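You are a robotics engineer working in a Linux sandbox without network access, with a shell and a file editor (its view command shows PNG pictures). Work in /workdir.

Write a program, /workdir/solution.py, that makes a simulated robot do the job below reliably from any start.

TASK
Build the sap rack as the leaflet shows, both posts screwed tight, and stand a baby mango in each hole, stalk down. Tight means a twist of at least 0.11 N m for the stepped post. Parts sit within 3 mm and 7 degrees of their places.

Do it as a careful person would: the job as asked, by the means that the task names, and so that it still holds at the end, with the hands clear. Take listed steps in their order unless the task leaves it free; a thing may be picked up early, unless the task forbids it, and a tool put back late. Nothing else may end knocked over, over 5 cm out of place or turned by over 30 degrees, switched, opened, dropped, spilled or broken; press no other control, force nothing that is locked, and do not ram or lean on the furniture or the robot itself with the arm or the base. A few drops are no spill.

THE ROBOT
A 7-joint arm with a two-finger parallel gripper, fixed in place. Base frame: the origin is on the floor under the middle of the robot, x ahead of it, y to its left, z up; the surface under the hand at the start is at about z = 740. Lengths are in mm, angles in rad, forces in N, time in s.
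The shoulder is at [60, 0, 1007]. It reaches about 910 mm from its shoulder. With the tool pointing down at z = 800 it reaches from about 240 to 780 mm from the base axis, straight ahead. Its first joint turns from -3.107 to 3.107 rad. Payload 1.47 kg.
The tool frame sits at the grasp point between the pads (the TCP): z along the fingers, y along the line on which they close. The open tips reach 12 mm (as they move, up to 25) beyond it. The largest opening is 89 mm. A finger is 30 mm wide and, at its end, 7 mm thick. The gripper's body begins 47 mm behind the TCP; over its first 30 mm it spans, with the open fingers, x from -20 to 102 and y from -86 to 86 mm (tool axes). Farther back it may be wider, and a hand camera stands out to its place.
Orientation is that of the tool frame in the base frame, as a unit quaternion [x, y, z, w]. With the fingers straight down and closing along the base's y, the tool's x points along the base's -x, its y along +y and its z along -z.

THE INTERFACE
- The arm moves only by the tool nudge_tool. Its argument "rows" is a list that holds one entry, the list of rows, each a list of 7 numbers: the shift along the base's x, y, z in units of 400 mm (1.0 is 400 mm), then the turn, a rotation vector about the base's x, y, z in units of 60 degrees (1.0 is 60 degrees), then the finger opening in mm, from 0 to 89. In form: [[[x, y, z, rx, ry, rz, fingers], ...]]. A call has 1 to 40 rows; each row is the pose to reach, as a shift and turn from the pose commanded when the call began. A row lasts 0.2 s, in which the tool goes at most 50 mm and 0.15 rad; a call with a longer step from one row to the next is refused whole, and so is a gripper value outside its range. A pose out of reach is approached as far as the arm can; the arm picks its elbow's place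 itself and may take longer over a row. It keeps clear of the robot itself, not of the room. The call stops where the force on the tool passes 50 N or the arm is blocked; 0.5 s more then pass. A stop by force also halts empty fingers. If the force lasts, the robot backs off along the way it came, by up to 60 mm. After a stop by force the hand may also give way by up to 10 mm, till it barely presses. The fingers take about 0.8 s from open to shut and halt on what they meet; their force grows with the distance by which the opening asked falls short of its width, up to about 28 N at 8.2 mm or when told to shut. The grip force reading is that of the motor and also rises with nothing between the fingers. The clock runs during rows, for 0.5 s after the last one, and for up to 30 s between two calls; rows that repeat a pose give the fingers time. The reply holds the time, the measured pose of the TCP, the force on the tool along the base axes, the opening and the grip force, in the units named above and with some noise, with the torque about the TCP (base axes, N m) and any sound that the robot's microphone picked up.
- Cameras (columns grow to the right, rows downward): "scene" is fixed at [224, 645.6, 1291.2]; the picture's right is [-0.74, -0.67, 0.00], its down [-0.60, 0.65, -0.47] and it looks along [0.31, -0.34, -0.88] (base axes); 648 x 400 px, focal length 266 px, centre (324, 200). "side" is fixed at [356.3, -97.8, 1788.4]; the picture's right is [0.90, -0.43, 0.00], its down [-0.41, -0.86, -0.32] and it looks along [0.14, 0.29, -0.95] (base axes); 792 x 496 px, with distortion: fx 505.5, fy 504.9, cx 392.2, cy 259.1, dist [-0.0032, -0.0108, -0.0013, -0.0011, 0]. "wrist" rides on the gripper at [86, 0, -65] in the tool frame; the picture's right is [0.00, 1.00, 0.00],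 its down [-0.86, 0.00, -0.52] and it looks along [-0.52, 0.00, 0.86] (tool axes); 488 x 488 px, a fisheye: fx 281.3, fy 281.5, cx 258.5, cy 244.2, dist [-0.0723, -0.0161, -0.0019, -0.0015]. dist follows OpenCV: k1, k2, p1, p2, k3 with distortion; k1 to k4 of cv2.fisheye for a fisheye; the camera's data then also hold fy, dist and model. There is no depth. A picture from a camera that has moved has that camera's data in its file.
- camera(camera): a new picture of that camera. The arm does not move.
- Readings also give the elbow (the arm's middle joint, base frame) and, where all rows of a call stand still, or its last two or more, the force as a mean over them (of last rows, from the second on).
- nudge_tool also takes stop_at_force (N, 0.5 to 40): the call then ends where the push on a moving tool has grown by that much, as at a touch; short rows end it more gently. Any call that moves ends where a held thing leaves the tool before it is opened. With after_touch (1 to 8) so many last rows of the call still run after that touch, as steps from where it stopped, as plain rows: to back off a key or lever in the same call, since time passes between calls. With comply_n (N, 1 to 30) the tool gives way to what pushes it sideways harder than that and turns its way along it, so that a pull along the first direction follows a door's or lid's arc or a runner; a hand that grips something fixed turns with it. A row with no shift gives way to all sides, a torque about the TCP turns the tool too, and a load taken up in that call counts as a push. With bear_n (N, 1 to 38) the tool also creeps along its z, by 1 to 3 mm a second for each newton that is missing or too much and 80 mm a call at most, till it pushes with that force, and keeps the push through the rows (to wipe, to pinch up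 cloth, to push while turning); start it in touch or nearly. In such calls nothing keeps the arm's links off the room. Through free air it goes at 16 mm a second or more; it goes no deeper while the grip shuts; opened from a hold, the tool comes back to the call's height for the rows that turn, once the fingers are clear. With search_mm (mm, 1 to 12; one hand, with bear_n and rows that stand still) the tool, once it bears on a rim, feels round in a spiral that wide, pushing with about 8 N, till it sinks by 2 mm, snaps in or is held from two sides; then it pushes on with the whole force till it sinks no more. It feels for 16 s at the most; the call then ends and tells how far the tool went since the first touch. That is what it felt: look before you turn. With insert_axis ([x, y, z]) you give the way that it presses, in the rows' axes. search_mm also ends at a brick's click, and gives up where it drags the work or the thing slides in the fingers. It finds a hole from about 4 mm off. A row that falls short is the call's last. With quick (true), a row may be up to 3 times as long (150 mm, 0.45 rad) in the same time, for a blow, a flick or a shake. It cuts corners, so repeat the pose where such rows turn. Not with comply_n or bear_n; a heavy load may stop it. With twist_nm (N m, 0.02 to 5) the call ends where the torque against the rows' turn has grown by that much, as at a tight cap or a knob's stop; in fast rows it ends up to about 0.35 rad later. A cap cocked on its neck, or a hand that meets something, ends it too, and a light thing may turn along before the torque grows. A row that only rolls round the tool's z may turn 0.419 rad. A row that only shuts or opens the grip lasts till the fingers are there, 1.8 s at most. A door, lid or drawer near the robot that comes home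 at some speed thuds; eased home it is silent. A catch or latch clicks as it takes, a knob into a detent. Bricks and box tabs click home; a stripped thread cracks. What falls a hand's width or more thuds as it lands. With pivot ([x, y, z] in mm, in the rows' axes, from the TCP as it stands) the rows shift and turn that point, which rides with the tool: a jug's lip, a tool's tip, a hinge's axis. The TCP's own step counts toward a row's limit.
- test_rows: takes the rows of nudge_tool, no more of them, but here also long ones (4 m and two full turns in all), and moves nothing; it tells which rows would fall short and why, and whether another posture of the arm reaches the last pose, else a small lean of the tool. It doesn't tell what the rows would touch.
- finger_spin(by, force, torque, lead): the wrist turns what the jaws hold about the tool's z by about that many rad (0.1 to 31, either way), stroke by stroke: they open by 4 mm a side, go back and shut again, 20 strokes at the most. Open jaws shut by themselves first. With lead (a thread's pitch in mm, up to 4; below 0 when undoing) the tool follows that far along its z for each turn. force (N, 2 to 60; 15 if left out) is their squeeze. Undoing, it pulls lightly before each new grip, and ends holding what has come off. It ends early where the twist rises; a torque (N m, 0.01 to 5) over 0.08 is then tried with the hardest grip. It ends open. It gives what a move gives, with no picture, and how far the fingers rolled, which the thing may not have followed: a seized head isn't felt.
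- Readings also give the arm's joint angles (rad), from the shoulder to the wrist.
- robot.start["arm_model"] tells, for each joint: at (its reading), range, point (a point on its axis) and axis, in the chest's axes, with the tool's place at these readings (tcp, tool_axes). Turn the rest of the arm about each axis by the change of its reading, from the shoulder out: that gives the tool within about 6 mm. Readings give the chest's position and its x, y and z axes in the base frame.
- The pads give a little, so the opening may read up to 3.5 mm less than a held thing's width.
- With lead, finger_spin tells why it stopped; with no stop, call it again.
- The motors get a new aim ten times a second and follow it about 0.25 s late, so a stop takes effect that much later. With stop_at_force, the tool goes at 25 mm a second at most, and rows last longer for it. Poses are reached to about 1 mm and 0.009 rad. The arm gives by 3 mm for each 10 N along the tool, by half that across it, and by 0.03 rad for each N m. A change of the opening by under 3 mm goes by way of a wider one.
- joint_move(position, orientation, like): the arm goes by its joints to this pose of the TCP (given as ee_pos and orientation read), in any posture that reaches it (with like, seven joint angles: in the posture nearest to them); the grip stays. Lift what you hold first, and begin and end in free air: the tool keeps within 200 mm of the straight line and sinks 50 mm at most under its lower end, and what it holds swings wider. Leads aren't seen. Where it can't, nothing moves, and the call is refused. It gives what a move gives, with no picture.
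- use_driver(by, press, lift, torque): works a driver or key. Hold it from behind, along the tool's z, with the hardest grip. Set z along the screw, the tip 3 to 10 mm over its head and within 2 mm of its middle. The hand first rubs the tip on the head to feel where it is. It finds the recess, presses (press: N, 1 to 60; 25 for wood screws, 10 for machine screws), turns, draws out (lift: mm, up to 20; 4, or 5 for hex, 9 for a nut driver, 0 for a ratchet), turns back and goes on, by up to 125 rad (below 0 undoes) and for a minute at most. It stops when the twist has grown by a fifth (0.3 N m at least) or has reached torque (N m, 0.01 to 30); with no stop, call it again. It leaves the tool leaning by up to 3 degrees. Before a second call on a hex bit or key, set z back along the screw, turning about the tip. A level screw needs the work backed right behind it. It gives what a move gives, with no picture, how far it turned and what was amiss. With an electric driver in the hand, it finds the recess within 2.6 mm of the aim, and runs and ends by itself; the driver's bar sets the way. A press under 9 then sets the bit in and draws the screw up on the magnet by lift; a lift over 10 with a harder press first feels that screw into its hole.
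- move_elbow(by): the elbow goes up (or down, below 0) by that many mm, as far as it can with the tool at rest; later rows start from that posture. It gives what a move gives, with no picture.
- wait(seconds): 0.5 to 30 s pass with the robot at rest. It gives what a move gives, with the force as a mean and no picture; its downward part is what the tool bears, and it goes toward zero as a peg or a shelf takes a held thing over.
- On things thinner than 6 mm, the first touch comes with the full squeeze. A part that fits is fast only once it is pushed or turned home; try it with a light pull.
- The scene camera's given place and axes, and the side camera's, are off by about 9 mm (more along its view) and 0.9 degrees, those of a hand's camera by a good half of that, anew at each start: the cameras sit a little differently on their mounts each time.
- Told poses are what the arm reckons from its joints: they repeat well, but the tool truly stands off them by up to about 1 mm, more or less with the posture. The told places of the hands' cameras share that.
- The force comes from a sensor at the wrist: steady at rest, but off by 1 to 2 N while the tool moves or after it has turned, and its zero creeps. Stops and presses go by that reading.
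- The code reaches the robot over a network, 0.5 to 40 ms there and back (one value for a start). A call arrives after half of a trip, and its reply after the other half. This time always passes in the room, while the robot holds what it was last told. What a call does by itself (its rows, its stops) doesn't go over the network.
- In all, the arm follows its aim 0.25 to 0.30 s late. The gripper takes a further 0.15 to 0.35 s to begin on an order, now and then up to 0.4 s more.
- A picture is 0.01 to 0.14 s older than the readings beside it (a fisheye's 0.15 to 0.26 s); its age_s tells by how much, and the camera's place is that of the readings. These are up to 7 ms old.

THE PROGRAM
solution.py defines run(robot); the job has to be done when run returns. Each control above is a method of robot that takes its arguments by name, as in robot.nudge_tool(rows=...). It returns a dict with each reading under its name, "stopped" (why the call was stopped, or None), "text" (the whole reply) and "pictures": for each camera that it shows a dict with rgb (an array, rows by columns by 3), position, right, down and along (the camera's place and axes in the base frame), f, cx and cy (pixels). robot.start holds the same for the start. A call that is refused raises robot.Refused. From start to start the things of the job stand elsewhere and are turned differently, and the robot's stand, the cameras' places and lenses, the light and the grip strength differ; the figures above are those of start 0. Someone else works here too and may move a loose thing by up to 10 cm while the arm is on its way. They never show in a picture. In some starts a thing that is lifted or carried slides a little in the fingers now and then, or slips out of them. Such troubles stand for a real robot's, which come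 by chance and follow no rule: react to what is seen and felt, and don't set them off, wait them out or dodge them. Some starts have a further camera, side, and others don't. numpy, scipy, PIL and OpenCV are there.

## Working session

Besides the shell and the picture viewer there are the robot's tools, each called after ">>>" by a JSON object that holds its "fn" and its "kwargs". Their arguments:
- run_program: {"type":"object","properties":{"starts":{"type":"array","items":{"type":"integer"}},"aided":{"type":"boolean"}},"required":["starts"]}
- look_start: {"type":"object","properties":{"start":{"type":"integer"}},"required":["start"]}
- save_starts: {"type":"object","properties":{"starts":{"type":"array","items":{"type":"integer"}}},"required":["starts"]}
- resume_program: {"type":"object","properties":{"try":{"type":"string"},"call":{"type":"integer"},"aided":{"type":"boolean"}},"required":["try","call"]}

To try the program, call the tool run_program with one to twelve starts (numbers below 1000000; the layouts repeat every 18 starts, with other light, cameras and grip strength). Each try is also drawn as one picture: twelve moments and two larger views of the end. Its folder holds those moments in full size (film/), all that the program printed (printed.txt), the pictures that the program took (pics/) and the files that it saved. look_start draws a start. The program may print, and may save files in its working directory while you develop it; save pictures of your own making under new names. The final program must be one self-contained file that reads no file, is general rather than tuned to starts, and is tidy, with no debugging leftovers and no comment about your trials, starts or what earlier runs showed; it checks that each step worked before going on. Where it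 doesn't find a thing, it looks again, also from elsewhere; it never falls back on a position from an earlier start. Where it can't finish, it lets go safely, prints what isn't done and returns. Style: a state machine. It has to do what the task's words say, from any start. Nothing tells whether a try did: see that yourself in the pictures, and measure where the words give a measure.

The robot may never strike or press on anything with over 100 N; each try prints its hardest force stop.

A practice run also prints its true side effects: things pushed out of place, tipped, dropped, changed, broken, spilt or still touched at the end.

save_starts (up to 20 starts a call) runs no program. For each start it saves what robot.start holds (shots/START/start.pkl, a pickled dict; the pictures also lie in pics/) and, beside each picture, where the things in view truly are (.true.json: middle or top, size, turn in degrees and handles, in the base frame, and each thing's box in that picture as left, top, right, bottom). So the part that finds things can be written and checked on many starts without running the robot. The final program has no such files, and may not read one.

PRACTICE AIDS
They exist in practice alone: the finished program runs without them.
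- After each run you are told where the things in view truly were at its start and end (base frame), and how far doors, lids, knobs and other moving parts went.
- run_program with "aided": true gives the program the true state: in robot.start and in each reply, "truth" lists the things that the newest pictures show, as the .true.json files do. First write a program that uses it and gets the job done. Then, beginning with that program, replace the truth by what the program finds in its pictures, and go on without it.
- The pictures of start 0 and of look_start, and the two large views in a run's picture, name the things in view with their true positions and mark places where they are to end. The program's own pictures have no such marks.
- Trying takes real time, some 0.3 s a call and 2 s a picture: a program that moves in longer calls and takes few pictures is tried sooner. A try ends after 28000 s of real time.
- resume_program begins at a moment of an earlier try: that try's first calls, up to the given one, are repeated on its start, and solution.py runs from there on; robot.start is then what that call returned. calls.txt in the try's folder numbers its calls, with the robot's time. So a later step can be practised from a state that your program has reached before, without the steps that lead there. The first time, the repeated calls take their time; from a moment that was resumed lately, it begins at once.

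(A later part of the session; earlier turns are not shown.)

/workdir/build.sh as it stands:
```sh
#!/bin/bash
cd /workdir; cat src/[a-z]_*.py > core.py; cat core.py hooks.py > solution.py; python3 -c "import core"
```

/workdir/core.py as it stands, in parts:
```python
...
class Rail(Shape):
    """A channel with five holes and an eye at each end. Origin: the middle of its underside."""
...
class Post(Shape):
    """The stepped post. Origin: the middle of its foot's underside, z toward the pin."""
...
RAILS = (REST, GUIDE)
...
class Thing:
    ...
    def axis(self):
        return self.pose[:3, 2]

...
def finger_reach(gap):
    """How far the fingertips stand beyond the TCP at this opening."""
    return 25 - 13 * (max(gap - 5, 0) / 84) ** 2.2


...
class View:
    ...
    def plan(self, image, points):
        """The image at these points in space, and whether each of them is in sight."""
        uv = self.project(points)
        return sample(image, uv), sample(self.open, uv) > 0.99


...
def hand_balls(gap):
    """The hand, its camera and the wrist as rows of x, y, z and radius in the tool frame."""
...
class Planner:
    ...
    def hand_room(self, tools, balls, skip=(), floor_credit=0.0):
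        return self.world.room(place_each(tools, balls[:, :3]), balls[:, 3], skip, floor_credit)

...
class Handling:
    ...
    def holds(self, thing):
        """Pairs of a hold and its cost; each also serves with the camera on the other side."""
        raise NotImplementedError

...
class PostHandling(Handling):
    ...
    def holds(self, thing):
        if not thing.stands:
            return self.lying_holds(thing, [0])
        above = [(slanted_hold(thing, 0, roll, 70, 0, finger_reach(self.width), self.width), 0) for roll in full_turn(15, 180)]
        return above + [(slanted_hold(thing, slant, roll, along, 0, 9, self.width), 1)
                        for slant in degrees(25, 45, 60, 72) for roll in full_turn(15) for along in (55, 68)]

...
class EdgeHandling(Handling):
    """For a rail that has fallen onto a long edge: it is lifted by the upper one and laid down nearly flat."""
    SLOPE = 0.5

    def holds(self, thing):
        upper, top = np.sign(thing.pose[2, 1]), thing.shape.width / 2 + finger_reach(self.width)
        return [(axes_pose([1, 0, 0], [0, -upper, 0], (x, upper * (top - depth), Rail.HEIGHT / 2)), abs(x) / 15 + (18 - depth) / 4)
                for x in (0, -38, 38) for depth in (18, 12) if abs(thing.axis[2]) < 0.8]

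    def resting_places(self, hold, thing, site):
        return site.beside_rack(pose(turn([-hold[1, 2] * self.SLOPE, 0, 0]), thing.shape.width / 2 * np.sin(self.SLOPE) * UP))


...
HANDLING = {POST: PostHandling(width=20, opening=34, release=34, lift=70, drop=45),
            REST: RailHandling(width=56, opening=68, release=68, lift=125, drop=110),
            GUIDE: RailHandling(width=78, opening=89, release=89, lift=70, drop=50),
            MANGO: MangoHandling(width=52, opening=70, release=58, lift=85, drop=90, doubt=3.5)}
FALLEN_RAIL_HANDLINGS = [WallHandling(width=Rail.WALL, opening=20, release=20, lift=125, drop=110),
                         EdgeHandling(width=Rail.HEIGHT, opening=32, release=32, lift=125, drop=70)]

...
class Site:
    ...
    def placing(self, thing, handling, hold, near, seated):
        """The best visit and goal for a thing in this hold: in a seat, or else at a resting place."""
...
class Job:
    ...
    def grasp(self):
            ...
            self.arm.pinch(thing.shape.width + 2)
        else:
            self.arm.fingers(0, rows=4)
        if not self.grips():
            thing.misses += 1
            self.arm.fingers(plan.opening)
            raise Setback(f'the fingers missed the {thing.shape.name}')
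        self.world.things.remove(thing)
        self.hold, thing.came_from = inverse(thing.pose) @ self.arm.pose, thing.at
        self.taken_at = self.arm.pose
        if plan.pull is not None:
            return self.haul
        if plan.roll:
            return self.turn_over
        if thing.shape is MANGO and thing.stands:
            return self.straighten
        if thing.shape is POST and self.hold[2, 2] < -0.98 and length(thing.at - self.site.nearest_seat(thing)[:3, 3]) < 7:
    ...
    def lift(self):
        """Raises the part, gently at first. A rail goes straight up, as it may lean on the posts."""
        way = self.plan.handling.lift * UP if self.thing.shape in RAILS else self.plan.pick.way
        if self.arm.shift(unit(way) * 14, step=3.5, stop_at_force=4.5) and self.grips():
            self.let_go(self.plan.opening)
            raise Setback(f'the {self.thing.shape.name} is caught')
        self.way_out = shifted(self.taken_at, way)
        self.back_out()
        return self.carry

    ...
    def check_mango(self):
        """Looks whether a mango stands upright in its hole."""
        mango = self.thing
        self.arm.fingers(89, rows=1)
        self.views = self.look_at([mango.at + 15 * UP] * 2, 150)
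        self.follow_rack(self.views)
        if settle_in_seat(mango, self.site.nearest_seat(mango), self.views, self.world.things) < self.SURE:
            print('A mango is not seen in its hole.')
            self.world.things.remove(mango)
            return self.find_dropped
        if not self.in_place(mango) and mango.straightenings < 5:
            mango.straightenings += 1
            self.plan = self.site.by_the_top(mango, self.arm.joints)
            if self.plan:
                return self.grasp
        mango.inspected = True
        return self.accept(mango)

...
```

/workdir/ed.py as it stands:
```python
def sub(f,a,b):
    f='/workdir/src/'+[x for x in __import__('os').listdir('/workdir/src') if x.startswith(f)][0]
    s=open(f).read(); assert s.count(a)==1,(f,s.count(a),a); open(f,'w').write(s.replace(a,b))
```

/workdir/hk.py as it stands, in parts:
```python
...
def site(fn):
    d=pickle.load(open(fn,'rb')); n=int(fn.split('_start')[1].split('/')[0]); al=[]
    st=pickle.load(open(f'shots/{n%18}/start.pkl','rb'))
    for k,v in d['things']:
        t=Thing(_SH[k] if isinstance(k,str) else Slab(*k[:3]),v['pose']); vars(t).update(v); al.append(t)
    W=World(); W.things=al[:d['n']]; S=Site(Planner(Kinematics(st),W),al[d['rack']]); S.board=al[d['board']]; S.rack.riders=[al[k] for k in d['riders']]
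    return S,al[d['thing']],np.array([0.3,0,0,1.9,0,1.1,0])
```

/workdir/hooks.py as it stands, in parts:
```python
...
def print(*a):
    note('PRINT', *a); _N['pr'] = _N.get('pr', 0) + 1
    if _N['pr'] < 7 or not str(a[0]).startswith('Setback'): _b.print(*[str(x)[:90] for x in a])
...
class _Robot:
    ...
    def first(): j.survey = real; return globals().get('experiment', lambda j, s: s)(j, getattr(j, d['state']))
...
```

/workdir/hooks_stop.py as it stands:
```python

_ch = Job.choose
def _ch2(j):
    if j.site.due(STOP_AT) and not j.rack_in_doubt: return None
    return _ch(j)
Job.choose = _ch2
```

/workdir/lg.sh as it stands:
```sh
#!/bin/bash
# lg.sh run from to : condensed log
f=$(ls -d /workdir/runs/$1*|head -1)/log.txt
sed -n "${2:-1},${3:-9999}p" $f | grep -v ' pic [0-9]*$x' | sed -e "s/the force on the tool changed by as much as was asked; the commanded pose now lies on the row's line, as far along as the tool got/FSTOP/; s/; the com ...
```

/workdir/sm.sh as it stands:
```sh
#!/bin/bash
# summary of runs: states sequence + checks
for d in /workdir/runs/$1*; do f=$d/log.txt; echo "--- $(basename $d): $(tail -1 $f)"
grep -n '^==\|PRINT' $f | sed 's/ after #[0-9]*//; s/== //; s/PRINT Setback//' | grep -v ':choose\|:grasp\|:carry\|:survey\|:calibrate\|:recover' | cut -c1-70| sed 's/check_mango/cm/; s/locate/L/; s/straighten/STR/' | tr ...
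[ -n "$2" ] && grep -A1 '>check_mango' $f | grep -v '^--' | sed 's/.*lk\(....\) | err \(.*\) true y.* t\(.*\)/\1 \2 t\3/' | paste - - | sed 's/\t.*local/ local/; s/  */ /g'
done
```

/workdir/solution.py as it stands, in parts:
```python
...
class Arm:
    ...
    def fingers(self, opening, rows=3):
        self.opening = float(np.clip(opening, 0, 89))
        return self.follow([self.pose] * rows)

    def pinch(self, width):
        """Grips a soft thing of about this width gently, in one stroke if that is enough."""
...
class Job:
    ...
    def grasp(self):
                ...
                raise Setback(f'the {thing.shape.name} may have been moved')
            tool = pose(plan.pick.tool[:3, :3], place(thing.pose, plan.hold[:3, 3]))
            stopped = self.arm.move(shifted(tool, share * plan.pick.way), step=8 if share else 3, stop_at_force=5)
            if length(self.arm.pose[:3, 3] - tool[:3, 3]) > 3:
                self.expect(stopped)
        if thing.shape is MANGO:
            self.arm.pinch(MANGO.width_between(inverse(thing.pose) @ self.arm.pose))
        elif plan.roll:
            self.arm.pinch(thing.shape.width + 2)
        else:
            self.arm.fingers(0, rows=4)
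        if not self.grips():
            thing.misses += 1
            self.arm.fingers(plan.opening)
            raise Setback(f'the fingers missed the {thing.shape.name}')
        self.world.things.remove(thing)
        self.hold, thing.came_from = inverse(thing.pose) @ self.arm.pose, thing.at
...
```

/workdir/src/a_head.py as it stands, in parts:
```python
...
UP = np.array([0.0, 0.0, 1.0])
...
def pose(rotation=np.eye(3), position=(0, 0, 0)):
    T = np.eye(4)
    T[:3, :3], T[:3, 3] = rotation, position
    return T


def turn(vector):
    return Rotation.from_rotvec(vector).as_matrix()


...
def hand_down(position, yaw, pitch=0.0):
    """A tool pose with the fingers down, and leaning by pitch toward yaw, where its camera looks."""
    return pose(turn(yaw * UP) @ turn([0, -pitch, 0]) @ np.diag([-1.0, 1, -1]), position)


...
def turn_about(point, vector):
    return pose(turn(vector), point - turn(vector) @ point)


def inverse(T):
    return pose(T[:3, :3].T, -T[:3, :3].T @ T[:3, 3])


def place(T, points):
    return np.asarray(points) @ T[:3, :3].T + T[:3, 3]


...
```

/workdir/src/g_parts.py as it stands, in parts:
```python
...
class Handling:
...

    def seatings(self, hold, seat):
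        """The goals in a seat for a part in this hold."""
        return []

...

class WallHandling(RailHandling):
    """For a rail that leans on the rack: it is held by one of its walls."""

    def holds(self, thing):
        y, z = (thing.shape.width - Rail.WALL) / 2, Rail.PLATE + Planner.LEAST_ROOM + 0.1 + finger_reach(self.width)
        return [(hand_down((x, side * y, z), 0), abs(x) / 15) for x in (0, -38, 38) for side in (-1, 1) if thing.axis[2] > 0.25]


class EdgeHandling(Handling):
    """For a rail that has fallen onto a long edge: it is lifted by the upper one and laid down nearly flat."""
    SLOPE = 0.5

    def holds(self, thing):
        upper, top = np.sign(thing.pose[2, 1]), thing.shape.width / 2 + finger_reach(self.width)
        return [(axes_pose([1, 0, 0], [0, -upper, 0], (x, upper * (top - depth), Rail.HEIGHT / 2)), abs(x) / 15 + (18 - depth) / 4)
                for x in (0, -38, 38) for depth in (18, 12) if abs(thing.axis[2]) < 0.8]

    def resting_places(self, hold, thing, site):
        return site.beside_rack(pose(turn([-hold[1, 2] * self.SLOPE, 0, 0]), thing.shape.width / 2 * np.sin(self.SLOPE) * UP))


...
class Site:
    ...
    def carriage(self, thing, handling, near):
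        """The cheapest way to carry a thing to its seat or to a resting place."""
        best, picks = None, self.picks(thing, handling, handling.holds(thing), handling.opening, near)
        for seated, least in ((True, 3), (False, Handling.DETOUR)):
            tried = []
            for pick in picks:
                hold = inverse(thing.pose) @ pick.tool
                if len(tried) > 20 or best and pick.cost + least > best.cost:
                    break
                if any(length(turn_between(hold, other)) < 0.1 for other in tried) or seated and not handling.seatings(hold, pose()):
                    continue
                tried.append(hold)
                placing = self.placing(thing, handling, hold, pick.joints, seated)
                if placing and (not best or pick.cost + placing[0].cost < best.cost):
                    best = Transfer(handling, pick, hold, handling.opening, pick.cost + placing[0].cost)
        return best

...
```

```bash
cd /workdir && cat > t57.py <<'E'
from rp import *
import glob, hk
for run in sys.argv[1:]:
    fn=sorted(glob.glob(f'runs/{run}/s_*.pkl'))[-1]
    S,thing,q=hk.site(fn)
    for h in [HANDLING[thing.shape]]+FALLEN_RAIL_HANDLINGS:
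        print(type(h).__name__)
        for hold,c in h.holds(thing)[:6]:
            T=(thing.pose@hold)[None]; out=[]
            for o in S.world.things:
                sk=[t for t in S.world.things if t is not o]
                r=[S.planner.hand_room(T,hand_balls(round(g)),sk,1.0)[0] for g in (h.opening,h.width)]
                if min(r)<3.6: out.append((o.shape.name,np.round(r,1)))
            print('  ',hold[:3,3],out)
        picks=S.picks(thing,h,h.holds(thing),h.opening,q); print(len(picks),[S.placing(thing,h,inverse(thing.pose)@p.tool,p.joints,False) is not None for p in picks[:4]])
E
python3 t57.py 034_start{519895,237305}
```

```text
RailHandling
   [ 0.   0.  16.5] [('slab', array([3.5, 4.1])), ('slab', array([3.5, 4.1])), ('slab', array([3.5, 4.1])), ('drip tray', array([3.5, 4.1])), ('slab', array([-3.1, -2.5])), ('slab', array([3.5, 4.1])), ('leaflet', array([3.5, 4.1])), ('slab', array([3.5, 4.1])), ('baby mango', array([3.5, 4.1])), ('baby mango', array([3.5, 4.1])), ('baby mango', array([3.5, 4.1])), ('baby mango', array([3.5, 4.1])), ('baby mango', array([3.5, 4.1])), ('stepped post', array([3.5, 4.1])), ('stepped post', array([3.5, 4.1])), ('rest rail', array([3.5, 4.1])), ('guide rail', array([ 3.5, -0. ]))]
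   [ 0.  0. 20.] [('slab', array([-1.8, -1.1])), ('guide rail', array([ 5.5, -0. ]))]
   [ 0.   0.  23.5] [('slab', array([1. , 1.6])), ('guide rail', array([ 5.5, -0. ]))]
   [-38.    0.   16.5] [('slab', array([3.4, 4.1])), ('slab', array([3.4, 4.1])), ('slab', array([3.4, 4.1])), ('drip tray', array([3.4, 4.1])), ('slab', array([-3.2, -2.5])), ('slab', array([3.4, 4.1])), ('leaflet', array([3.4, 4.1])), ('slab', array([3.4, 4.1])), ('baby mango', array([3.4, 4.1])), ('baby mango', array([3.4, 4.1])), ('baby mango', array([3.4, 4.1])), ('baby mango', array([3.4, 4.1])), ('baby mango', array([3.4, 4.1])), ('stepped post', array([3.4, 4.1])), ('stepped post', array([3.4, 4.1])), ('rest rail', array([3.4, 4.1])), ('guide rail', array([ 3.4, -0. ]))]
   [-38.   0.  20.] [('slab', array([-1.8, -1.1])), ('guide rail', array([ 5.5, -0. ]))]
   [-38.    0.   23.5] [('slab', array([1. , 1.6])), ('guide rail', array([ 5.5, -0. ]))]
0 []
WallHandling
   [  0.  -37.2  32.6] [('slab', array([-2.5,  1.2])), ('leaflet', array([1.4, 1.4])), ('guide rail', array([3.9, 0.2]))]
   [ 0.  37.2 32.6] [('guide rail', array([3.9, 0.2]))]
   [-38.  -37.2  32.6] [('slab', array([-2.5,  1.2])), ('guide rail', array([3.9, 0.2]))]
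   [-38.   37.2  32.6] [('guide rail', array([3.9, 0.2]))]
   [ 38.  -37.2  32.6] [('slab', array([-2.6,  1.2])), ('leaflet', array([-0.8, -0.8])), ('guide rail', array([3.9, 0.2]))]
   [38.  37.2 32.6] [('guide rail', array([3.9, 0.2]))]
0 []
EdgeHandling
   [ 0.  45.8  9. ] [('rest rail', array([-4.3, -8.1])), ('guide rail', array([ 7., -0.]))]
   [ 0.  51.8  9. ] [('rest rail', array([-1.6, -4. ])), ('guide rail', array([ 7., -0.]))]
   [-38.   45.8   9. ] [('rest rail', array([-4.3, -8.1])), ('guide rail', array([ 7., -0.]))]
   [-38.   51.8   9. ] [('rest rail', array([-1.6, -4.1])), ('guide rail', array([ 7., -0.]))]
   [38.  45.8  9. ] [('rest rail', array([-4.3, -8.1])), ('guide rail', array([ 7., -0.]))]
   [38.  51.8  9. ] [('rest rail', array([-1.6, -4. ])), ('guide rail', array([ 7., -0.]))]
0 []
RailHandling
0 []
WallHandling
0 []
EdgeHandling
   [ 0.  34.8  9. ] [('rest rail', array([ 7., -0.])), ('baby mango', array([-5.9, -2.2]))]
   [ 0.  40.8  9. ] [('rest rail', array([ 7., -0.])), ('baby mango', array([-0.7,  2. ]))]
   [-38.   34.8   9. ] [('rest rail', array([ 7., -0.])), ('baby mango', array([-7.2, -3.8]))]
   [-38.   40.8   9. ] [('rest rail', array([ 7., -0.])), ('baby mango', array([-1.7,  0.8]))]
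   [38.  34.8  9. ] [('rest rail', array([ 7., -0.]))]
   [38.  40.8  9. ] [('rest rail', array([ 7., -0.]))]
4 [False, False, False, False]
```

```bash
cd /workdir && cat > e8.py <<'E'
from ed import sub
sub('g','''laid down nearly flat."""
    SLOPE = 0.5
''','''laid down aslant, to fall flat."""
    SLOPE = 0.75
''')
sub('g','''release=20, lift=125, drop=110),
                         EdgeHandling(width=Rail.HEIGHT, opening=32, release=32, lift=125, drop=70)]''','''release=20, lift=60, drop=110),
                         EdgeHandling(width=Rail.HEIGHT, opening=32, release=32, lift=60, drop=70)]''')
sub('h','''        """Raises the part, gently at first. A rail goes straight up, as it may lean on the posts."""
        way = self.plan.handling.lift * UP if self.thing.shape in RAILS else self.plan.pick.way
''','''        """Raises the part, gently at first. A rail goes straight up past the posts, as it may lean on them."""
        way = (Post.HEIGHT + 20) * UP if self.thing.shape in RAILS else self.plan.pick.way
''')
E
python3 e8.py && ./build.sh && python3 t55.py 034_start{769662,898009,820659,253629,519895,237305,232331,982347}
```

```text
034_start769662 0385 rest rail [  4.6 -43.4  14.1] 0.95 ('RailHandling', np.float64(10.9), 0.0, array([90. , -0. , 28.7]))
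034_start898009 0360 rest rail [  2.7 -22.9  30.1] 0.47 ('WallHandling', np.float64(4.8), 0.0, array([  0. , -26.2,  32.6]))
034_start820659 0228 rest rail [  1.7 -74.3  23.3] -1.0 ('RailHandling', np.float64(16.3), np.float64(-3.141592653589793), array([184. ,   0. ,  -7.2]))
034_start253629 0427 guide rail [-1.8 68.1 14. ] 0.99 ('WallHandling', np.float64(3.4), 0.0, array([ -0. , -37.2,  32.6]))
034_start519895 0548 guide rail [ 5.1 53.7 23.4] 0.79 None
034_start237305 0298 rest rail [-365.3 -154.4   26.1] 0.0 ('EdgeHandling', np.float64(16.1), 0.0, array([38. , 34.8,  9. ]))
034_start232331 held
034_start982347 0385 rest rail [  1.9 -42.8  16.9] 0.95 ('RailHandling', np.float64(9.7), 0.0, array([90. , -0. , 25.2]))
```

```bash
cd /workdir && cat > e8.py <<'E'
from ed import sub
s=open('src/g_parts.py').read(); a=s.index('class WallHandling'); b=s.index('class EdgeHandling')
sub('g',s[a:b],'''class WallHandling(RailHandling):
    """For a rail that leans on the rack: it is held by one wall. At the upper one the hand may lean less than the rail."""

    def holds(self, thing):
        y, z = (thing.shape.width - Rail.WALL) / 2, Rail.PLATE + Planner.LEAST_ROOM + 0.1
        ways = [(-1, 0), (1, 0)] + [(np.sign(thing.pose[2, 1]), 0.4)] * int(thing.axis[2] < 0.92)
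        return [(pose(turn([-side * less, 0, 0]), (x, side * y, z)) @ hand_down(finger_reach(self.width) * UP, 0), abs(x) / 15 + 10 * less)
                for x in (0, -38, 38) for side, less in ways if thing.axis[2] > 0.25]

    def settled(self, hold):
        return turn_about(place(hold, finger_reach(self.width) * UP), np.cross(UP, hold[:3, 2])) @ hold


''')
sub('g','''    def seatings(self, hold, seat):
        """The goals in a seat for a part in this hold."""
''','''    def settled(self, hold):
        """What a hold becomes as the fingers shut."""
        return hold

    def seatings(self, hold, seat):
        """The goals in a seat for a part in this hold."""
''')
sub('g','placing = self.placing(thing, handling, hold, pick.joints, seated)','placing = self.placing(thing, handling, handling.settled(hold), pick.joints, seated)')
sub('h','self.hold, thing.came_from = inverse(thing.pose) @ self.arm.pose, thing.at','self.hold, thing.came_from = plan.handling.settled(inverse(thing.pose) @ self.arm.pose), thing.at')
E
python3 e8.py && ./build.sh && python3 t55.py 034_start{898009,253629,519895}; for r in 769662 898009 820659 253629 519895 237305; do echo $r $(grep -n '^== \(locate\|recover\|grasp\|turn_over\|find_dropped\)\|PRINT INJ' runs/034_start$r/log.txt | cut -d: -f2 | sed 's/== //; s/ after //; s/PRINT INJECT/INJ/; s/locate/L/; s/recover/R/; s/grasp/G/; s/find_dropped/F/' | tr '\n' ' '); done
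```

```text
034_start898009 0360 rest rail [  2.7 -22.9  30.1] 0.47 ('WallHandling', np.float64(4.8), 0.0, array([  0. , -26.2,  32.6]))
034_start253629 0427 guide rail [-1.8 68.1 14. ] 0.99 ('WallHandling', np.float64(3.4), 0.0, array([ -0. , -37.2,  32.6]))
034_start519895 0548 guide rail [ 5.1 53.7 23.4] 0.79 ('WallHandling', np.float64(7.1), 0.0, array([ 0. , 46.9, 30.6]))
769662 L#32 G#39 L#76 G#86 L#110 G#117 L#154 G#161 INJ rest rail -34 R#181 F#182 L#192 G#199 R#211 L#211 G#218 R#233 L#233 G#240 R#252 L#252 G#259 R#271 L#271 G#278 R#290 L#290 G#297 R#309 L#309 G#316 R#328 L#328 G#335 R#347 L#347 G#354 R#366 L#366 G#373 R#385 L#385 G#393
898009 L#32 G#39 L#76 G#83 L#120 G#127 INJ rest rail -32 R#147 F#148 L#158 G#165 R#178 F#179 L#189 G#196 R#208 L#208 G#215 R#227 L#227 G#234 R#246 L#246 G#253 R#265 L#265 G#272 R#284 L#284 G#291 R#303 L#303 G#310 R#322 L#322 G#329 R#341 L#341 G#348 R#360 L#360 G#367
820659 L#32 G#39 L#76 G#83 L#120 G#127 INJ rest rail -35 R#147 F#148 L#158 R#165 L#165 R#172 L#172 R#179 L#179 R#186 L#186 R#193 L#193 R#200 L#200 R#207 L#207 R#214 L#214 R#221 L#221 R#228 L#228
253629 L#34 G#42 L#87 G#94 L#117 G#126 L#164 G#171 INJ rest rail -49 R#198 F#199 L#209 G#216 INJ rest rail -27 R#236 F#237 L#261 G#268 turn_over#278 L#289 R#296 L#296 L#303 G#310 L#339 G#346 INJ guide rail 55 R#367 F#368 L#378 R#385 L#385 R#392 L#392 R#399 L#399 R#406 L#406 R#413 L#413 R#420 L#420 R#427 L#427
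519895 L#32 G#39 L#76 G#83 L#119 G#126 INJ rest rail -34 R#146 F#147 L#157 G#164 L#186 G#193 turn_over#203 L#212 G#219 INJ rest rail -43 R#239 F#240 L#250 G#257 R#302 R#337 R#372 L#377 L#384 G#391 R#409 F#411 L#421 G#428 turn_over#438 L#445 G#452 L#481 G#488 INJ guide rail 46 R#509 F#510 L#520 R#527 L#527 R#534 L#534 R#541 L#541 R#548 L#548
237305 L#33 G#40 L#77 G#84 R#106 L#137 G#144 INJ rest rail -33 R#164 F#165 L#175 G#182 L#204 G#211 turn_over#221 L#228 L#235 R#242 L#242 R#249 L#249 R#256 L#256 R#263 L#263 R#270 L#270 R#277 L#277 R#284 L#284 R#291 L#291 R#298 L#298
```

```bash
cd /workdir && ./build.sh; (cat hooks_stop.py; echo "STOP_AT = MANGO") >> solution.py
```

```text
(no output)
```

>>> {"fn": "resume_program", "kwargs": {"try": "034_start820659", "call": 158, "aided": true}}

```text
start 820659: the program ran to its end; ended at 697 s after 139 calls; force stops 0; side effects: none; picture: runs/035_start820659/film.png
truly, at the start (base frame, mm): rest rail middle [345.0, -210.0, 765.0], turned -90.0 degrees; guide rail middle [590.0, -210.0, 765.0], turned -90.0 degrees; baby mango middle [577.0, 128.0, 771.0], turned -82.0 degrees; baby mango middle [457.0, 177.0, 771.0], turned 5.0 degrees; baby mango middle [348.0, 113.0, 771.0], turned 82.0 degrees; baby mango middle [681.0, -502.0, 763.0], turned 86.0 degrees; baby mango middle [367.0, -553.0, 771.0], turned -102.0 degrees; stepped post middle [465.0, 99.0, 799.0], turned -110.0 degrees; stepped post middle [529.0, -499.0, 799.0], turned 94.0 degrees; drip tray middle [460.0, -210.0, 756.0], turned -90.0 degrees; sap rack board middle [460.0, -210.0, 749.0], turned -90.0 degrees; sap rack leaflet middle [779.0, -169.0, 873.0], turned -86.0 degrees
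truly, at the end (base frame, mm): rest rail middle [458.0, -210.0, 783.0], turned 90.0 degrees; guide rail middle [458.0, -210.0, 841.0], turned -90.0 degrees; baby mango middle [577.0, 128.0, 771.0], turned -82.0 degrees; baby mango middle [458.0, 177.0, 771.0], turned 5.0 degrees; baby mango middle [346.0, 114.0, 771.0], turned 83.0 degrees; baby mango middle [681.0, -502.0, 763.0], turned 86.0 degrees; baby mango middle [367.0, -553.0, 771.0], turned -102.0 degrees; stepped post middle [458.0, -2.0, 803.0], turned -98.0 degrees; stepped post middle [458.0, -418.0, 803.0], turned 99.0 degrees; drip tray middle [458.0, -210.0, 756.0], turned -90.0 degrees; sap rack board middle [460.0, -210.0, 749.0], turned -90.0 degrees; sap rack leaflet middle [779.0, -169.0, 873.0], turned -86.0 degrees
```

>>> {"fn": "resume_program", "kwargs": {"try": "034_start898009", "call": 189, "aided": true}}

```text
start 898009: the program ran to its end; ended at 592 s after 76 calls; force stops 0; side effects: none; picture: runs/036_start898009/film.png
truly, at the start (base frame, mm): rest rail middle [428.0, 202.0, 765.0], turned -45.0 degrees; guide rail middle [601.0, 375.0, 765.0], turned -45.0 degrees; baby mango middle [353.0, 604.0, 771.0], turned -37.0 degrees; baby mango middle [233.0, 555.0, 771.0], turned 50.0 degrees; baby mango middle [201.0, 432.0, 771.0], turned 127.0 degrees; baby mango middle [824.0, 121.0, 771.0], turned 140.0 degrees; baby mango middle [686.0, -25.0, 771.0], turned -57.0 degrees; stepped post middle [279.0, 458.0, 799.0], turned 45.0 degrees; stepped post middle [735.0, 28.0, 799.0], turned 25.0 degrees; drip tray middle [509.0, 283.0, 756.0], turned -45.0 degrees; sap rack board middle [509.0, 283.0, 749.0], turned -45.0 degrees
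truly, at the end (base frame, mm): rest rail middle [509.0, 281.0, 783.0], turned -45.0 degrees; guide rail middle [510.0, 282.0, 841.0], turned -45.0 degrees; baby mango middle [353.0, 604.0, 771.0], turned -37.0 degrees; baby mango middle [233.0, 555.0, 771.0], turned 50.0 degrees; baby mango middle [201.0, 432.0, 771.0], turned 127.0 degrees; baby mango middle [824.0, 121.0, 771.0], turned 140.0 degrees; baby mango middle [686.0, -25.0, 771.0], turned -57.0 degrees; stepped post middle [362.0, 429.0, 803.0], turned 33.0 degrees; stepped post middle [657.0, 135.0, 803.0], turned 41.0 degrees; drip tray middle [509.0, 282.0, 756.0], turned -45.0 degrees; sap rack board middle [509.0, 283.0, 749.0], turned -45.0 degrees; sap rack leaflet middle [788.0, 485.0, 873.0], turned -52.0 degrees
```

>>> {"fn": "resume_program", "kwargs": {"try": "034_start769662", "call": 192, "aided": true}}

```text
start 769662: the program ran to its end; ended at 552 s after 74 calls; force stops 0; side effects: none; picture: runs/037_start769662/film.png
truly, at the start (base frame, mm): rest rail middle [428.0, 202.0, 765.0], turned -45.0 degrees; guide rail middle [601.0, 375.0, 765.0], turned -45.0 degrees; baby mango middle [353.0, 604.0, 771.0], turned -37.0 degrees; baby mango middle [233.0, 555.0, 771.0], turned 50.0 degrees; baby mango middle [201.0, 432.0, 771.0], turned 127.0 degrees; baby mango middle [824.0, 121.0, 771.0], turned 140.0 degrees; baby mango middle [686.0, -25.0, 771.0], turned -57.0 degrees; stepped post middle [460.0, 656.0, 791.0], turned 76.0 degrees; stepped post middle [734.0, 109.0, 799.0], turned -45.0 degrees
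truly, at the end (base frame, mm): rest rail middle [510.0, 282.0, 783.0], turned -45.0 degrees; guide rail middle [509.0, 282.0, 841.0], turned -45.0 degrees; baby mango middle [353.0, 604.0, 771.0], turned -37.0 degrees; baby mango middle [233.0, 555.0, 771.0], turned 50.0 degrees; baby mango middle [201.0, 432.0, 771.0], turned 127.0 degrees; baby mango middle [824.0, 121.0, 771.0], turned 140.0 degrees; baby mango middle [686.0, -25.0, 771.0], turned -57.0 degrees; stepped post middle [362.0, 429.0, 803.0], turned 64.0 degrees; stepped post middle [657.0, 135.0, 803.0], turned -42.0 degrees; drip tray middle [510.0, 282.0, 756.0], turned -45.0 degrees; sap rack board middle [509.0, 283.0, 749.0], turned -45.0 degrees; sap rack leaflet middle [744.0, 534.0, 873.0], turned -36.0 degrees
```

```bash
cd /workdir; W=170 ./lg.sh 035 | grep -v 'pic [0-9]\|joint_ ' | head -120
```

```text
RESUMED /workdir/runs/034_start820659/s_0158.pkl
== choose after #158
== locate after #158
 #159 nudge_ t410 [ 465.9 -136.1 970.6] F[-0.3 -0.5 -0.4] g88.8/0.0 
 >locate t rail [ 383.7 -211.5 762.1] y90.4 e0.0 lk0.96 | err [-0.3 0.5 -0.9] true y-90 t176
 plan Rail roll -3 cost 16.3 slant 180 roll 4 cam False pull None
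== grasp after #165
 #166 nudge_ t418 [ 398.2 -219.3 970.4] F[-0.5 -0.7 -0.5] g68.0/0.0 
 #170 nudge_ t425 [388.3 -26.7 846.9] F[-0.1 0.3 0.2] g68.0/0.1 sf5 
 #173 nudge_ t431 [383.2 -27.6 778.3] F[-0.1 -0.1 -0.1] g68.0/0.1 sf5 
 #174 nudge_ t434 [383.5 -27.7 778.5] F[ 0.2 -0.1 0. ] g56.0/16.5 
 >grasp t rail [ 383.9 -211.3 762.2] y90.4 e-0.0 lk0.96 | err [-0.1 0.7 -0.8] true y-90 t176
== turn_over after #175
 #176 nudge_ t436 [382.5 -26.9 791.7] F[ 0.1 0. -1.1] g56.0/16.7 sf6 
 #177 nudge_ t449 [ 383.3 -135.9 1062. ] F[ 1. -0.1 0.2] g56.0/16.6 sf8 
 #178 nudge_ t450 [ 383.3 -135.9 1062.2] F[ 0.9 -0.2 0.3] g56.0/27.5 
 #179 nudge_ t451 [ 382.3 -135.8 1101.9] F[0.8 0. 0.2] g56.0/27.4 
 #180 nudge_ t456 [ 383.6 -135.5 1101.9] F[ 0.3 -0.7 -0.4] g56.0/27.7 
 #181 nudge_ t461 [ 383. -136.4 1102.3] F[ 0.3 -0.5 -0.7] g56.0/27.8 
 #182 nudge_ t464 [ 383.6 -134.9 1062.6] F[0. 0.6 0.5] g56.0/27.8 sf4 
 #183 nudge_ t465 [ 383.6 -134.7 1062.5] F[0. 0.4 0.2] g56.0/16.6 
 #184 nudge_ t477 [382.2 -28.4 806.8] F[ 0.1 -0.1 1.3] g56.0/17.2 sf8 
 #185 nudge_ t480 [382.1 -27.4 784.3] F[ 0.4 -0.1 1.1] g56.0/17.6 sf3 stopped in row 14: FSTOP 
 #186 nudge_ t482 [381.8 -27.1 784.1] F[0.2 0. 0.1] g67.5/0.0 
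 #187 nudge_ t485 [391. -27. 903.3] F[-0.3 0. -0.3] g67.5/0.0 
== locate after #187
 #188 nudge_ t486 [391.1 -27. 903.3] F[-0.3 0.1 -0.3] g88.8/0.0 
 >locate t rail [ 397.4 -136.8 760.4] y89.9 e-2.2 lk0.00 | err [ -1.6 -288.8 -16.6] true y89 t67
 plan Rail roll -3 cost 16.3 slant 180 roll 4 cam False pull None
 cpu 32s
== search after #194
 mount [-2.7 0.6 -0.2] [-0.3 0.7 -0.3]
 p tray [ 458.3 -209.8 755.7] y-89.9 e-0.0 lk0.75 | err [ 0.3 0.2 -0.3] true y-90 t0
 e rail [ 589.6 -209.7 763.8] y90.0 e-0.0 lk0.00 | err [-0.4 0.3 -1.2] true y-90 t0
 eaflet [ 780. -167.9 872.9] y-85.8 e-0.0 lk0.89
 slab [696.7 421.4 740. ] y89.0 e-0.0 lk0.39
 mango [576.7 128.6 768.8] y-82.0 e7.4 lk0.98 | err [-0.3 0.6 -2.2] true y-82 t6
 mango [ 367.4 -554.6 771.6] y-102.3 e-1.7 lk0.99 | err [ 0.4 -1.6 0.6] true y-102 t6
 mango [456.6 177.5 769.1] y3.9 e8.6 lk0.92 | err [-1.4 0.5 -1.9] true y5 t6
 mango [347.1 111.3 770.5] y83.5 e3.2 lk0.89 | err [ 1.1 -2.7 -0.5] true y83 t6
 mango [ 683.5 -504.1 762.2] y87.0 e9.6 lk0.64 | err [ 2.5 -2.1 -0.8] true y86 t6
 d post [457.9 -1.9 802.7] y-92.8 e90.0 lk0.94 | err [-0.1 0.1 -0.3] true y-98 t0
 d post [ 458.7 -417.9 802.6] y-92.8 e90.0 lk1.00 | err [ 0.7 0.1 -0.4] true y99 t0
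 t rail [398.3 152.5 775.1] y89.1 e0.3 lk0.93 | err [-0.7 0.5 -1.9] true y89 t67
 cpu 45s
== choose after #214
== locate after #214
 #215 nudge_ t575 [ 340.3 -193. 965.3] F[-0.2 0.1 -0.3] g88.8/0.0 
 >locate t rail [398.3 151.9 775.9] y89.1 e-0.0 lk0.87 | err [-0.7 -0.1 -1.1] true y89 t67
 plan Wall roll 0 cost 8.3 slant 0 roll 67 cam True pull None
== grasp after #221
 #222 nudge_ t585 [444. 216.5 957.1] F[-0.4 -0.5 -0.6] g20.0/0.0 
 #229 nudge_ t596 [357.6 191.2 822.6] F[-0.1 -0.1 0.2] g20.0/0.1 sf5 
 #232 nudge_ t600 [386.8 189.6 808.4] F[-0.1 0.2 0. ] g20.0/0.0 sf5 
 #233 nudge_ t602 [387.4 189.7 810.6] F[0.9 0. 3.2] g3.5/25.9 
 >grasp t rail [398.3 151.9 775.8] y89.1 e-0.1 lk0.87 | err [ 0.3 -0.1 -1.2] true y89 t67
 #234 nudge_ t604 [387.3 190.1 822.9] F[-0.1 0. -0.9] g3.5/25.7 sf4.5 
 #235 nudge_ t607 [386.8 189.9 932.3] F[-0.2 -0.1 -1. ] g3.5/26.2 
== carry after #235
 >see_in_hand t rail [398.1 151.6 896.8] y89.2 e0.1 lk0.99 | err [ 0.1 -0.4 -2.2] true y89 t67
 inhand [-37.9 -28. 33.7] [0.9 0.1 0.2]
 >see_in_hand t rail [ 459.9 -208.8 887.6] y90.3 e2.0 lk0.93 | err [-0.1 0.2 -2.4] true y90 t2
 inhand [-37.1 -26.7 39. ] [ 0.5 1.9 -0.1]
 >see_in_hand t rail [ 458.7 -210.4 892.8] y90.3 e-0.1 lk0.95 | err [-0.3 -0.4 -2.2] true y90 t1
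 inhand [-37.5 -26.4 38.8] [ 0.7 1.9 -0.2]
 #248 nudge_ t622 [ 484.5 -171.5 921.3] F[-1.1 0.3 -2.9] g3.5/26.1 
 goal [ 458.3 -209.8 773.7] p tray [ 458.3 -209.8 755.7] y-89.9 e-0.0 lk0.75 | err [ 0.3 0.2 -0.3] true y-90 t0
== slip_on after #248
 #249 nudge_ t624 [ 484.2 -171. 904.8] F[-0.1 0. -1.2] g3.5/25.4 sf4 
 #250 nudge_ t625 [ 484.4 -170.9 894.6] F[ 0.1 0. -1. ] g3.5/26.0 sf4 
 #251 nudge_ t634 [ 484.6 -171.4 809.4] F[-0.2 -0.1 0.3] g3.5/25.8 sf2.5 stopped in row 40: FSTOP 
 #252 nudge_ t636 [ 484.6 -171.5 809.4] F[-0.1 0.1 -0. ] g20.0/0.0 
 #253 nudge_ t639 [ 484.8 -171.6 921.3] F[ 0. 0.2 -0.6] g20.0/0.1 
== check after #253
 #254 nudge_ t640 [ 484.8 -171.6 921.2] F[-0. 0.2 -0.4] g88.8/0.0 
 >check t rail [ 458. -210. 782.] y-90.0 e-0.0 lk0.89 | err [-0. 0. -1.] true y90 t0
 >rack p tray [ 458. -210. 755.] y-90.0 e-0.0 lk0.88 | err [-0. 0. -1.] true y-90 t0 local [ 0. -0. 26.] [ 0. -0.]
== choose after #260
== locate after #260
 #261 nudge_ t649 [ 451.8 -372.3 910.7] F[-0.4 -0.3 -0.5] g88.8/0.1 
 >locate e rail [ 589.6 -209.9 763.8] y90.0 e0.0 lk1.00 | err [-0.4 0.1 -1.2] true y-90 t0
 plan Rail roll 0 cost 2.7 slant 0 roll -0 cam False pull None
== grasp after #267
 #268 nudge_ t658 [ 445.9 -293.2 869.3] F[-0.3 0.3 -0. ] g88.8/0.2 
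 #273 nudge_ t664 [ 589.7 -210.4 809.8] F[0.2 0.1 0.1] g88.8/0.1 sf5 
 #276 nudge_ t669 [ 590.1 -209.8 770.4] F[-0.2 -0.1 0.2] g88.8/0.0 sf5 
 #277 nudge_ t671 [ 590.1 -209.8 770.6] F[-0.1 -0. 0.4] g78.1/27.8 
 >grasp e rail [ 589.7 -210.1 763.4] y90.0 e-0.0 lk1.00 | err [-0.3 -0.1 -1.6] true y-90 t0
 #278 nudge_ t672 [ 589.3 -209.6 784.7] F[ 0. -0.1 -1.4] g78.1/27.6 sf4.5 
 #279 nudge_ t675 [ 590.8 -209.9 892.4] F[ 0. -0.1 -1.3] g78.1/27.7 
== carry after #279
 >see_in_hand e rail [ 590.6 -209.8 885. ] y89.9 e0.2 lk0.88 | err [-0.4 0.2 -2. ] true y-90 t0
 inhand [ 0.1 -0.1 16.3] [-0.5 0.1 0.2]
 >see_in_hand e rail [ 458.1 -211. 889.5] y90.1 e-0.0 lk0.82 | err [ 0.1 0. -1.5] true y-90 t0
 inhand [-0.5 -0.2 16.5] [-0.2 -0.1 -0. ]
 #285 nudge_ t680 [ 458.5 -209.3 897.9] F[ 0. -0.1 -1.1] g78.1/28.0 
 goal [ 458. -210. 831.] p tray [ 458. -210. 755.] y-90.0 e-0.0 lk0.88 | err [-0. 0. -1.] true y-90 t0
== slip_on after #285
 #286 nudge_ t681 [ 457.7 -209.3 882.3] F[ 0.1 -0.2 -1.3] g78.1/27.4 sf4 
 #287 nudge_ t682 [ 458. -209.6 872.4] F[ 0. 0.3 -1. ] g78.1/27.1 sf4 
 #288 nudge_ t687 [ 458.2 -209.6 847. ] F[-0.2 0. 0. ] g78.1/27.2 sf2.5 stopped in row 19: FSTOP 
 #289 nudge_ t688 [ 458.2 -209.6 847. ] F[-0.1 -0.1 -0. ] g88.8/0.0 
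 #290 nudge_ t690 [ 458.5 -209.3 898. ] F[-0.2 0. -0.1] g88.8/0.1 
== check after #290
 #291 nudge_ t691 [ 458.5 -209.3 897.8] F[-0.2 -0.1 -0.1] g88.8/0.1 
 >check e rail [ 458.1 -209.9 839.4] y-89.9 e0.0 lk0.76 | err [ 0.1 0.1 -1.6] true y-90 t0
 >rack p tray [ 458.1 -209.9 754.4] y-89.9 e0.0 lk0.79 | err [ 0.1 0.1 -1.6] true y-90 t0 local [-0. -0. 84.] [-0. 0.]
END 297 calls 64 pics 0 setbacks cpu 86
```

```bash
cd /workdir && ./sm.sh 036; ./sm.sh 037; grep 'plan ' runs/03[67]*/log.txt
```

```text
--- 036_start898009: END 265 calls 59 pics 0 setbacks cpu 9
3:L 36:slip_on 42:check 51:L 80:slip_on 86:check 
--- 037_start769662: END 266 calls 57 pics 0 setbacks cpu 7
3:L 34:slip_on 40:check 49:L 78:slip_on 84:check 
runs/036_start898009/log.txt:   plan Wall roll 0 cost 5.4 slant 0 roll -66 cam False pull None
runs/036_start898009/log.txt:   plan Rail roll 0 cost 2.6 slant 0 roll 0 cam False pull None
runs/037_start769662/log.txt:   plan Rail roll 0 cost 4.8 slant 0 roll 19 cam True pull None
runs/037_start769662/log.txt:   plan Rail roll 0 cost 2.6 slant 0 roll 0 cam True pull None
```

```bash
cd /workdir && python3 - <<'E'
from ed import sub
sub('h','self.arm.pinch(thing.shape.width + 2)','self.arm.fingers(thing.shape.width - 1.0, rows=6)')
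E
./build.sh; (cat hooks_stop.py; echo "STOP_AT = GUIDE") >> solution.py
```

```text
(no output)
```

>>> {"fn": "resume_program", "kwargs": {"try": "034_start820659", "call": 158, "aided": true}}

```text
start 820659: the program ran to its end; ended at 539 s after 64 calls; force stops 0; side effects: none; picture: runs/038_start820659/film.png
truly, at the start (base frame, mm): rest rail middle [345.0, -210.0, 765.0], turned -90.0 degrees; guide rail middle [590.0, -210.0, 765.0], turned -90.0 degrees; baby mango middle [577.0, 128.0, 771.0], turned -82.0 degrees; baby mango middle [457.0, 177.0, 771.0], turned 5.0 degrees; baby mango middle [348.0, 113.0, 771.0], turned 82.0 degrees; baby mango middle [681.0, -502.0, 763.0], turned 86.0 degrees; baby mango middle [367.0, -553.0, 771.0], turned -102.0 degrees; stepped post middle [465.0, 99.0, 799.0], turned -110.0 degrees; stepped post middle [529.0, -499.0, 799.0], turned 94.0 degrees; drip tray middle [460.0, -210.0, 756.0], turned -90.0 degrees; sap rack board middle [460.0, -210.0, 749.0], turned -90.0 degrees; sap rack leaflet middle [779.0, -169.0, 873.0], turned -86.0 degrees
truly, at the end (base frame, mm): rest rail middle [459.0, -211.0, 783.0], turned -90.0 degrees; guide rail middle [590.0, -210.0, 765.0], turned -90.0 degrees; baby mango middle [577.0, 128.0, 771.0], turned -82.0 degrees; baby mango middle [457.0, 177.0, 771.0], turned 5.0 degrees; baby mango middle [348.0, 113.0, 771.0], turned 82.0 degrees; baby mango middle [681.0, -502.0, 763.0], turned 86.0 degrees; baby mango middle [367.0, -553.0, 771.0], turned -102.0 degrees; stepped post middle [458.0, -2.0, 803.0], turned -98.0 degrees; stepped post middle [458.0, -418.0, 803.0], turned 99.0 degrees; drip tray middle [458.0, -210.0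, 756.0], turned -90.0 degrees; sap rack board middle [460.0, -210.0, 749.0], turned -90.0 degrees; sap rack leaflet middle [779.0, -169.0, 873.0], turned -86.0 degrees
```

```bash
cd /workdir; W=150 ./lg.sh 038 | grep -v 'pic [0-9]\|joint_ ' | sed -n 10,40p
```

```text
 #173 nudge_ t432 [383.3 -27.6 778.2] F[ 0.1 -0.2 0.1] g68.0/0.1 sf5 
 #174 nudge_ t434 [383.6 -27.6 778.3] F[ 0.7 -0.1 0.2] g56.0/3.2 
 >grasp t rail [ 383.8 -211.3 762.3] y90.4 e0.0 lk0.96 | err [-0.2 0.7 -0.7] true y-90 t176
== turn_over after #174
 #175 nudge_ t435 [381.4 -27.2 792. ] F[ 0.2 -0.1 -0.4] g56.0/2.6 sf6 
 #176 nudge_ t448 [ 383.7 -135.6 1061.7] F[0.6 0.4 0.7] g56.0/2.7 sf8 
 #177 nudge_ t450 [ 383.6 -135.8 1062.7] F[ 0.7 -0. 0.4] g56.0/27.2 
 #178 nudge_ t451 [ 382.8 -135.3 1102. ] F[ 0.8 -0.2 0.1] g56.0/26.9 
 #179 nudge_ t455 [ 383.1 -134.7 1102. ] F[ 0. -1. -0.5] g56.0/26.8 
 #180 nudge_ t460 [ 382.8 -135.4 1101.6] F[ 0.4 -0.4 -0.6] g56.0/27.1 
 #181 nudge_ t463 [ 383.4 -135.3 1063.3] F[0. 0.5 1.1] g56.0/27.2 sf4 
 #182 nudge_ t464 [ 383.3 -135.4 1062.1] F[-0.1 0.3 0.2] g56.0/4.0 
 #183 nudge_ t476 [381.8 -27.5 806.3] F[-0.5 0.7 -0.4] g56.0/3.5 sf8 
 #184 nudge_ t478 [382.2 -27.4 797.1] F[ 0. 0. -0.2] g56.3/4.1 sf3 stopped in row 7: FSTOP 
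 #185 nudge_ t480 [382.1 -27.4 797. ] F[-0. -0. -0.1] g68.0/0.2 
 #186 nudge_ t483 [391.2 -27.5 903.5] F[ 0.1 -0.1 0. ] g68.0/0.1 
== locate after #186
 #187 nudge_ t484 [391.3 -27.5 903.6] F[ 0.1 -0.2 -0.1] g88.8/0.0 
 >locate t rail [ 382.1 -205. 768.4] y90.2 e0.1 lk0.97 | err [-0.9 0. -1.6] true y-90 t10
 plan Rail roll 0 cost 2.8 slant 0 roll -9 cam True pull None
== grasp after #193
 #194 nudge_ t492 [ 400.4 -212.3 979.7] F[-0.8 -0.6 -0.6] g68.0/0.1 
 #198 nudge_ t498 [ 369.2 -204.4 848.9] F[0. 0.2 0.1] g68.0/0.1 sf5 
 #201 nudge_ t505 [ 380.1 -205.5 780.4] F[-0.2 -0.1 0. ] g68.0/0.1 sf5 
 #202 nudge_ t507 [ 380.1 -205.4 780.6] F[-0.2 -0.1 0.3] g56.0/27.9 
 >grasp t rail [ 382.4 -204.6 768.5] y90.3 e-0.0 lk0.97 | err [ 0.4 0.4 -1.5] true y-90 t10
 #203 nudge_ t508 [ 380.4 -205.2 794.7] F[-0.1 -0.2 -0.9] g56.0/27.6 sf4.5 
 #204 nudge_ t511 [ 379.9 -205.6 903.3] F[-0.2 0. -0.9] g56.0/27.5 
== carry after #204
 >see_in_hand t rail [ 381.8 -204.5 889.7] y90.2 e0.2 lk1.00 | err [-0.2 0.5 -2.3] true y-90 t9
 inhand [-1. 0.2 22.4] [0.3 0.1 0.1]
```

```bash
cd /workdir && python3 - <<'E'
from ed import sub
sub('h','self.arm.fingers(thing.shape.width - 1.0, rows=6)','self.arm.fingers(thing.shape.width - 1.4, rows=6)')
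import random
random.seed(1223)
print([18*random.randrange(100,55000)+l for l in (0,2,3,4,6,8,9,10,12,13,14,16)])
E
./build.sh; cp core.py solution.py
```

```text
[880110, 768674, 518907, 607000, 678588, 572552, 233973, 373564, 853428, 711301, 292658, 884698]
```

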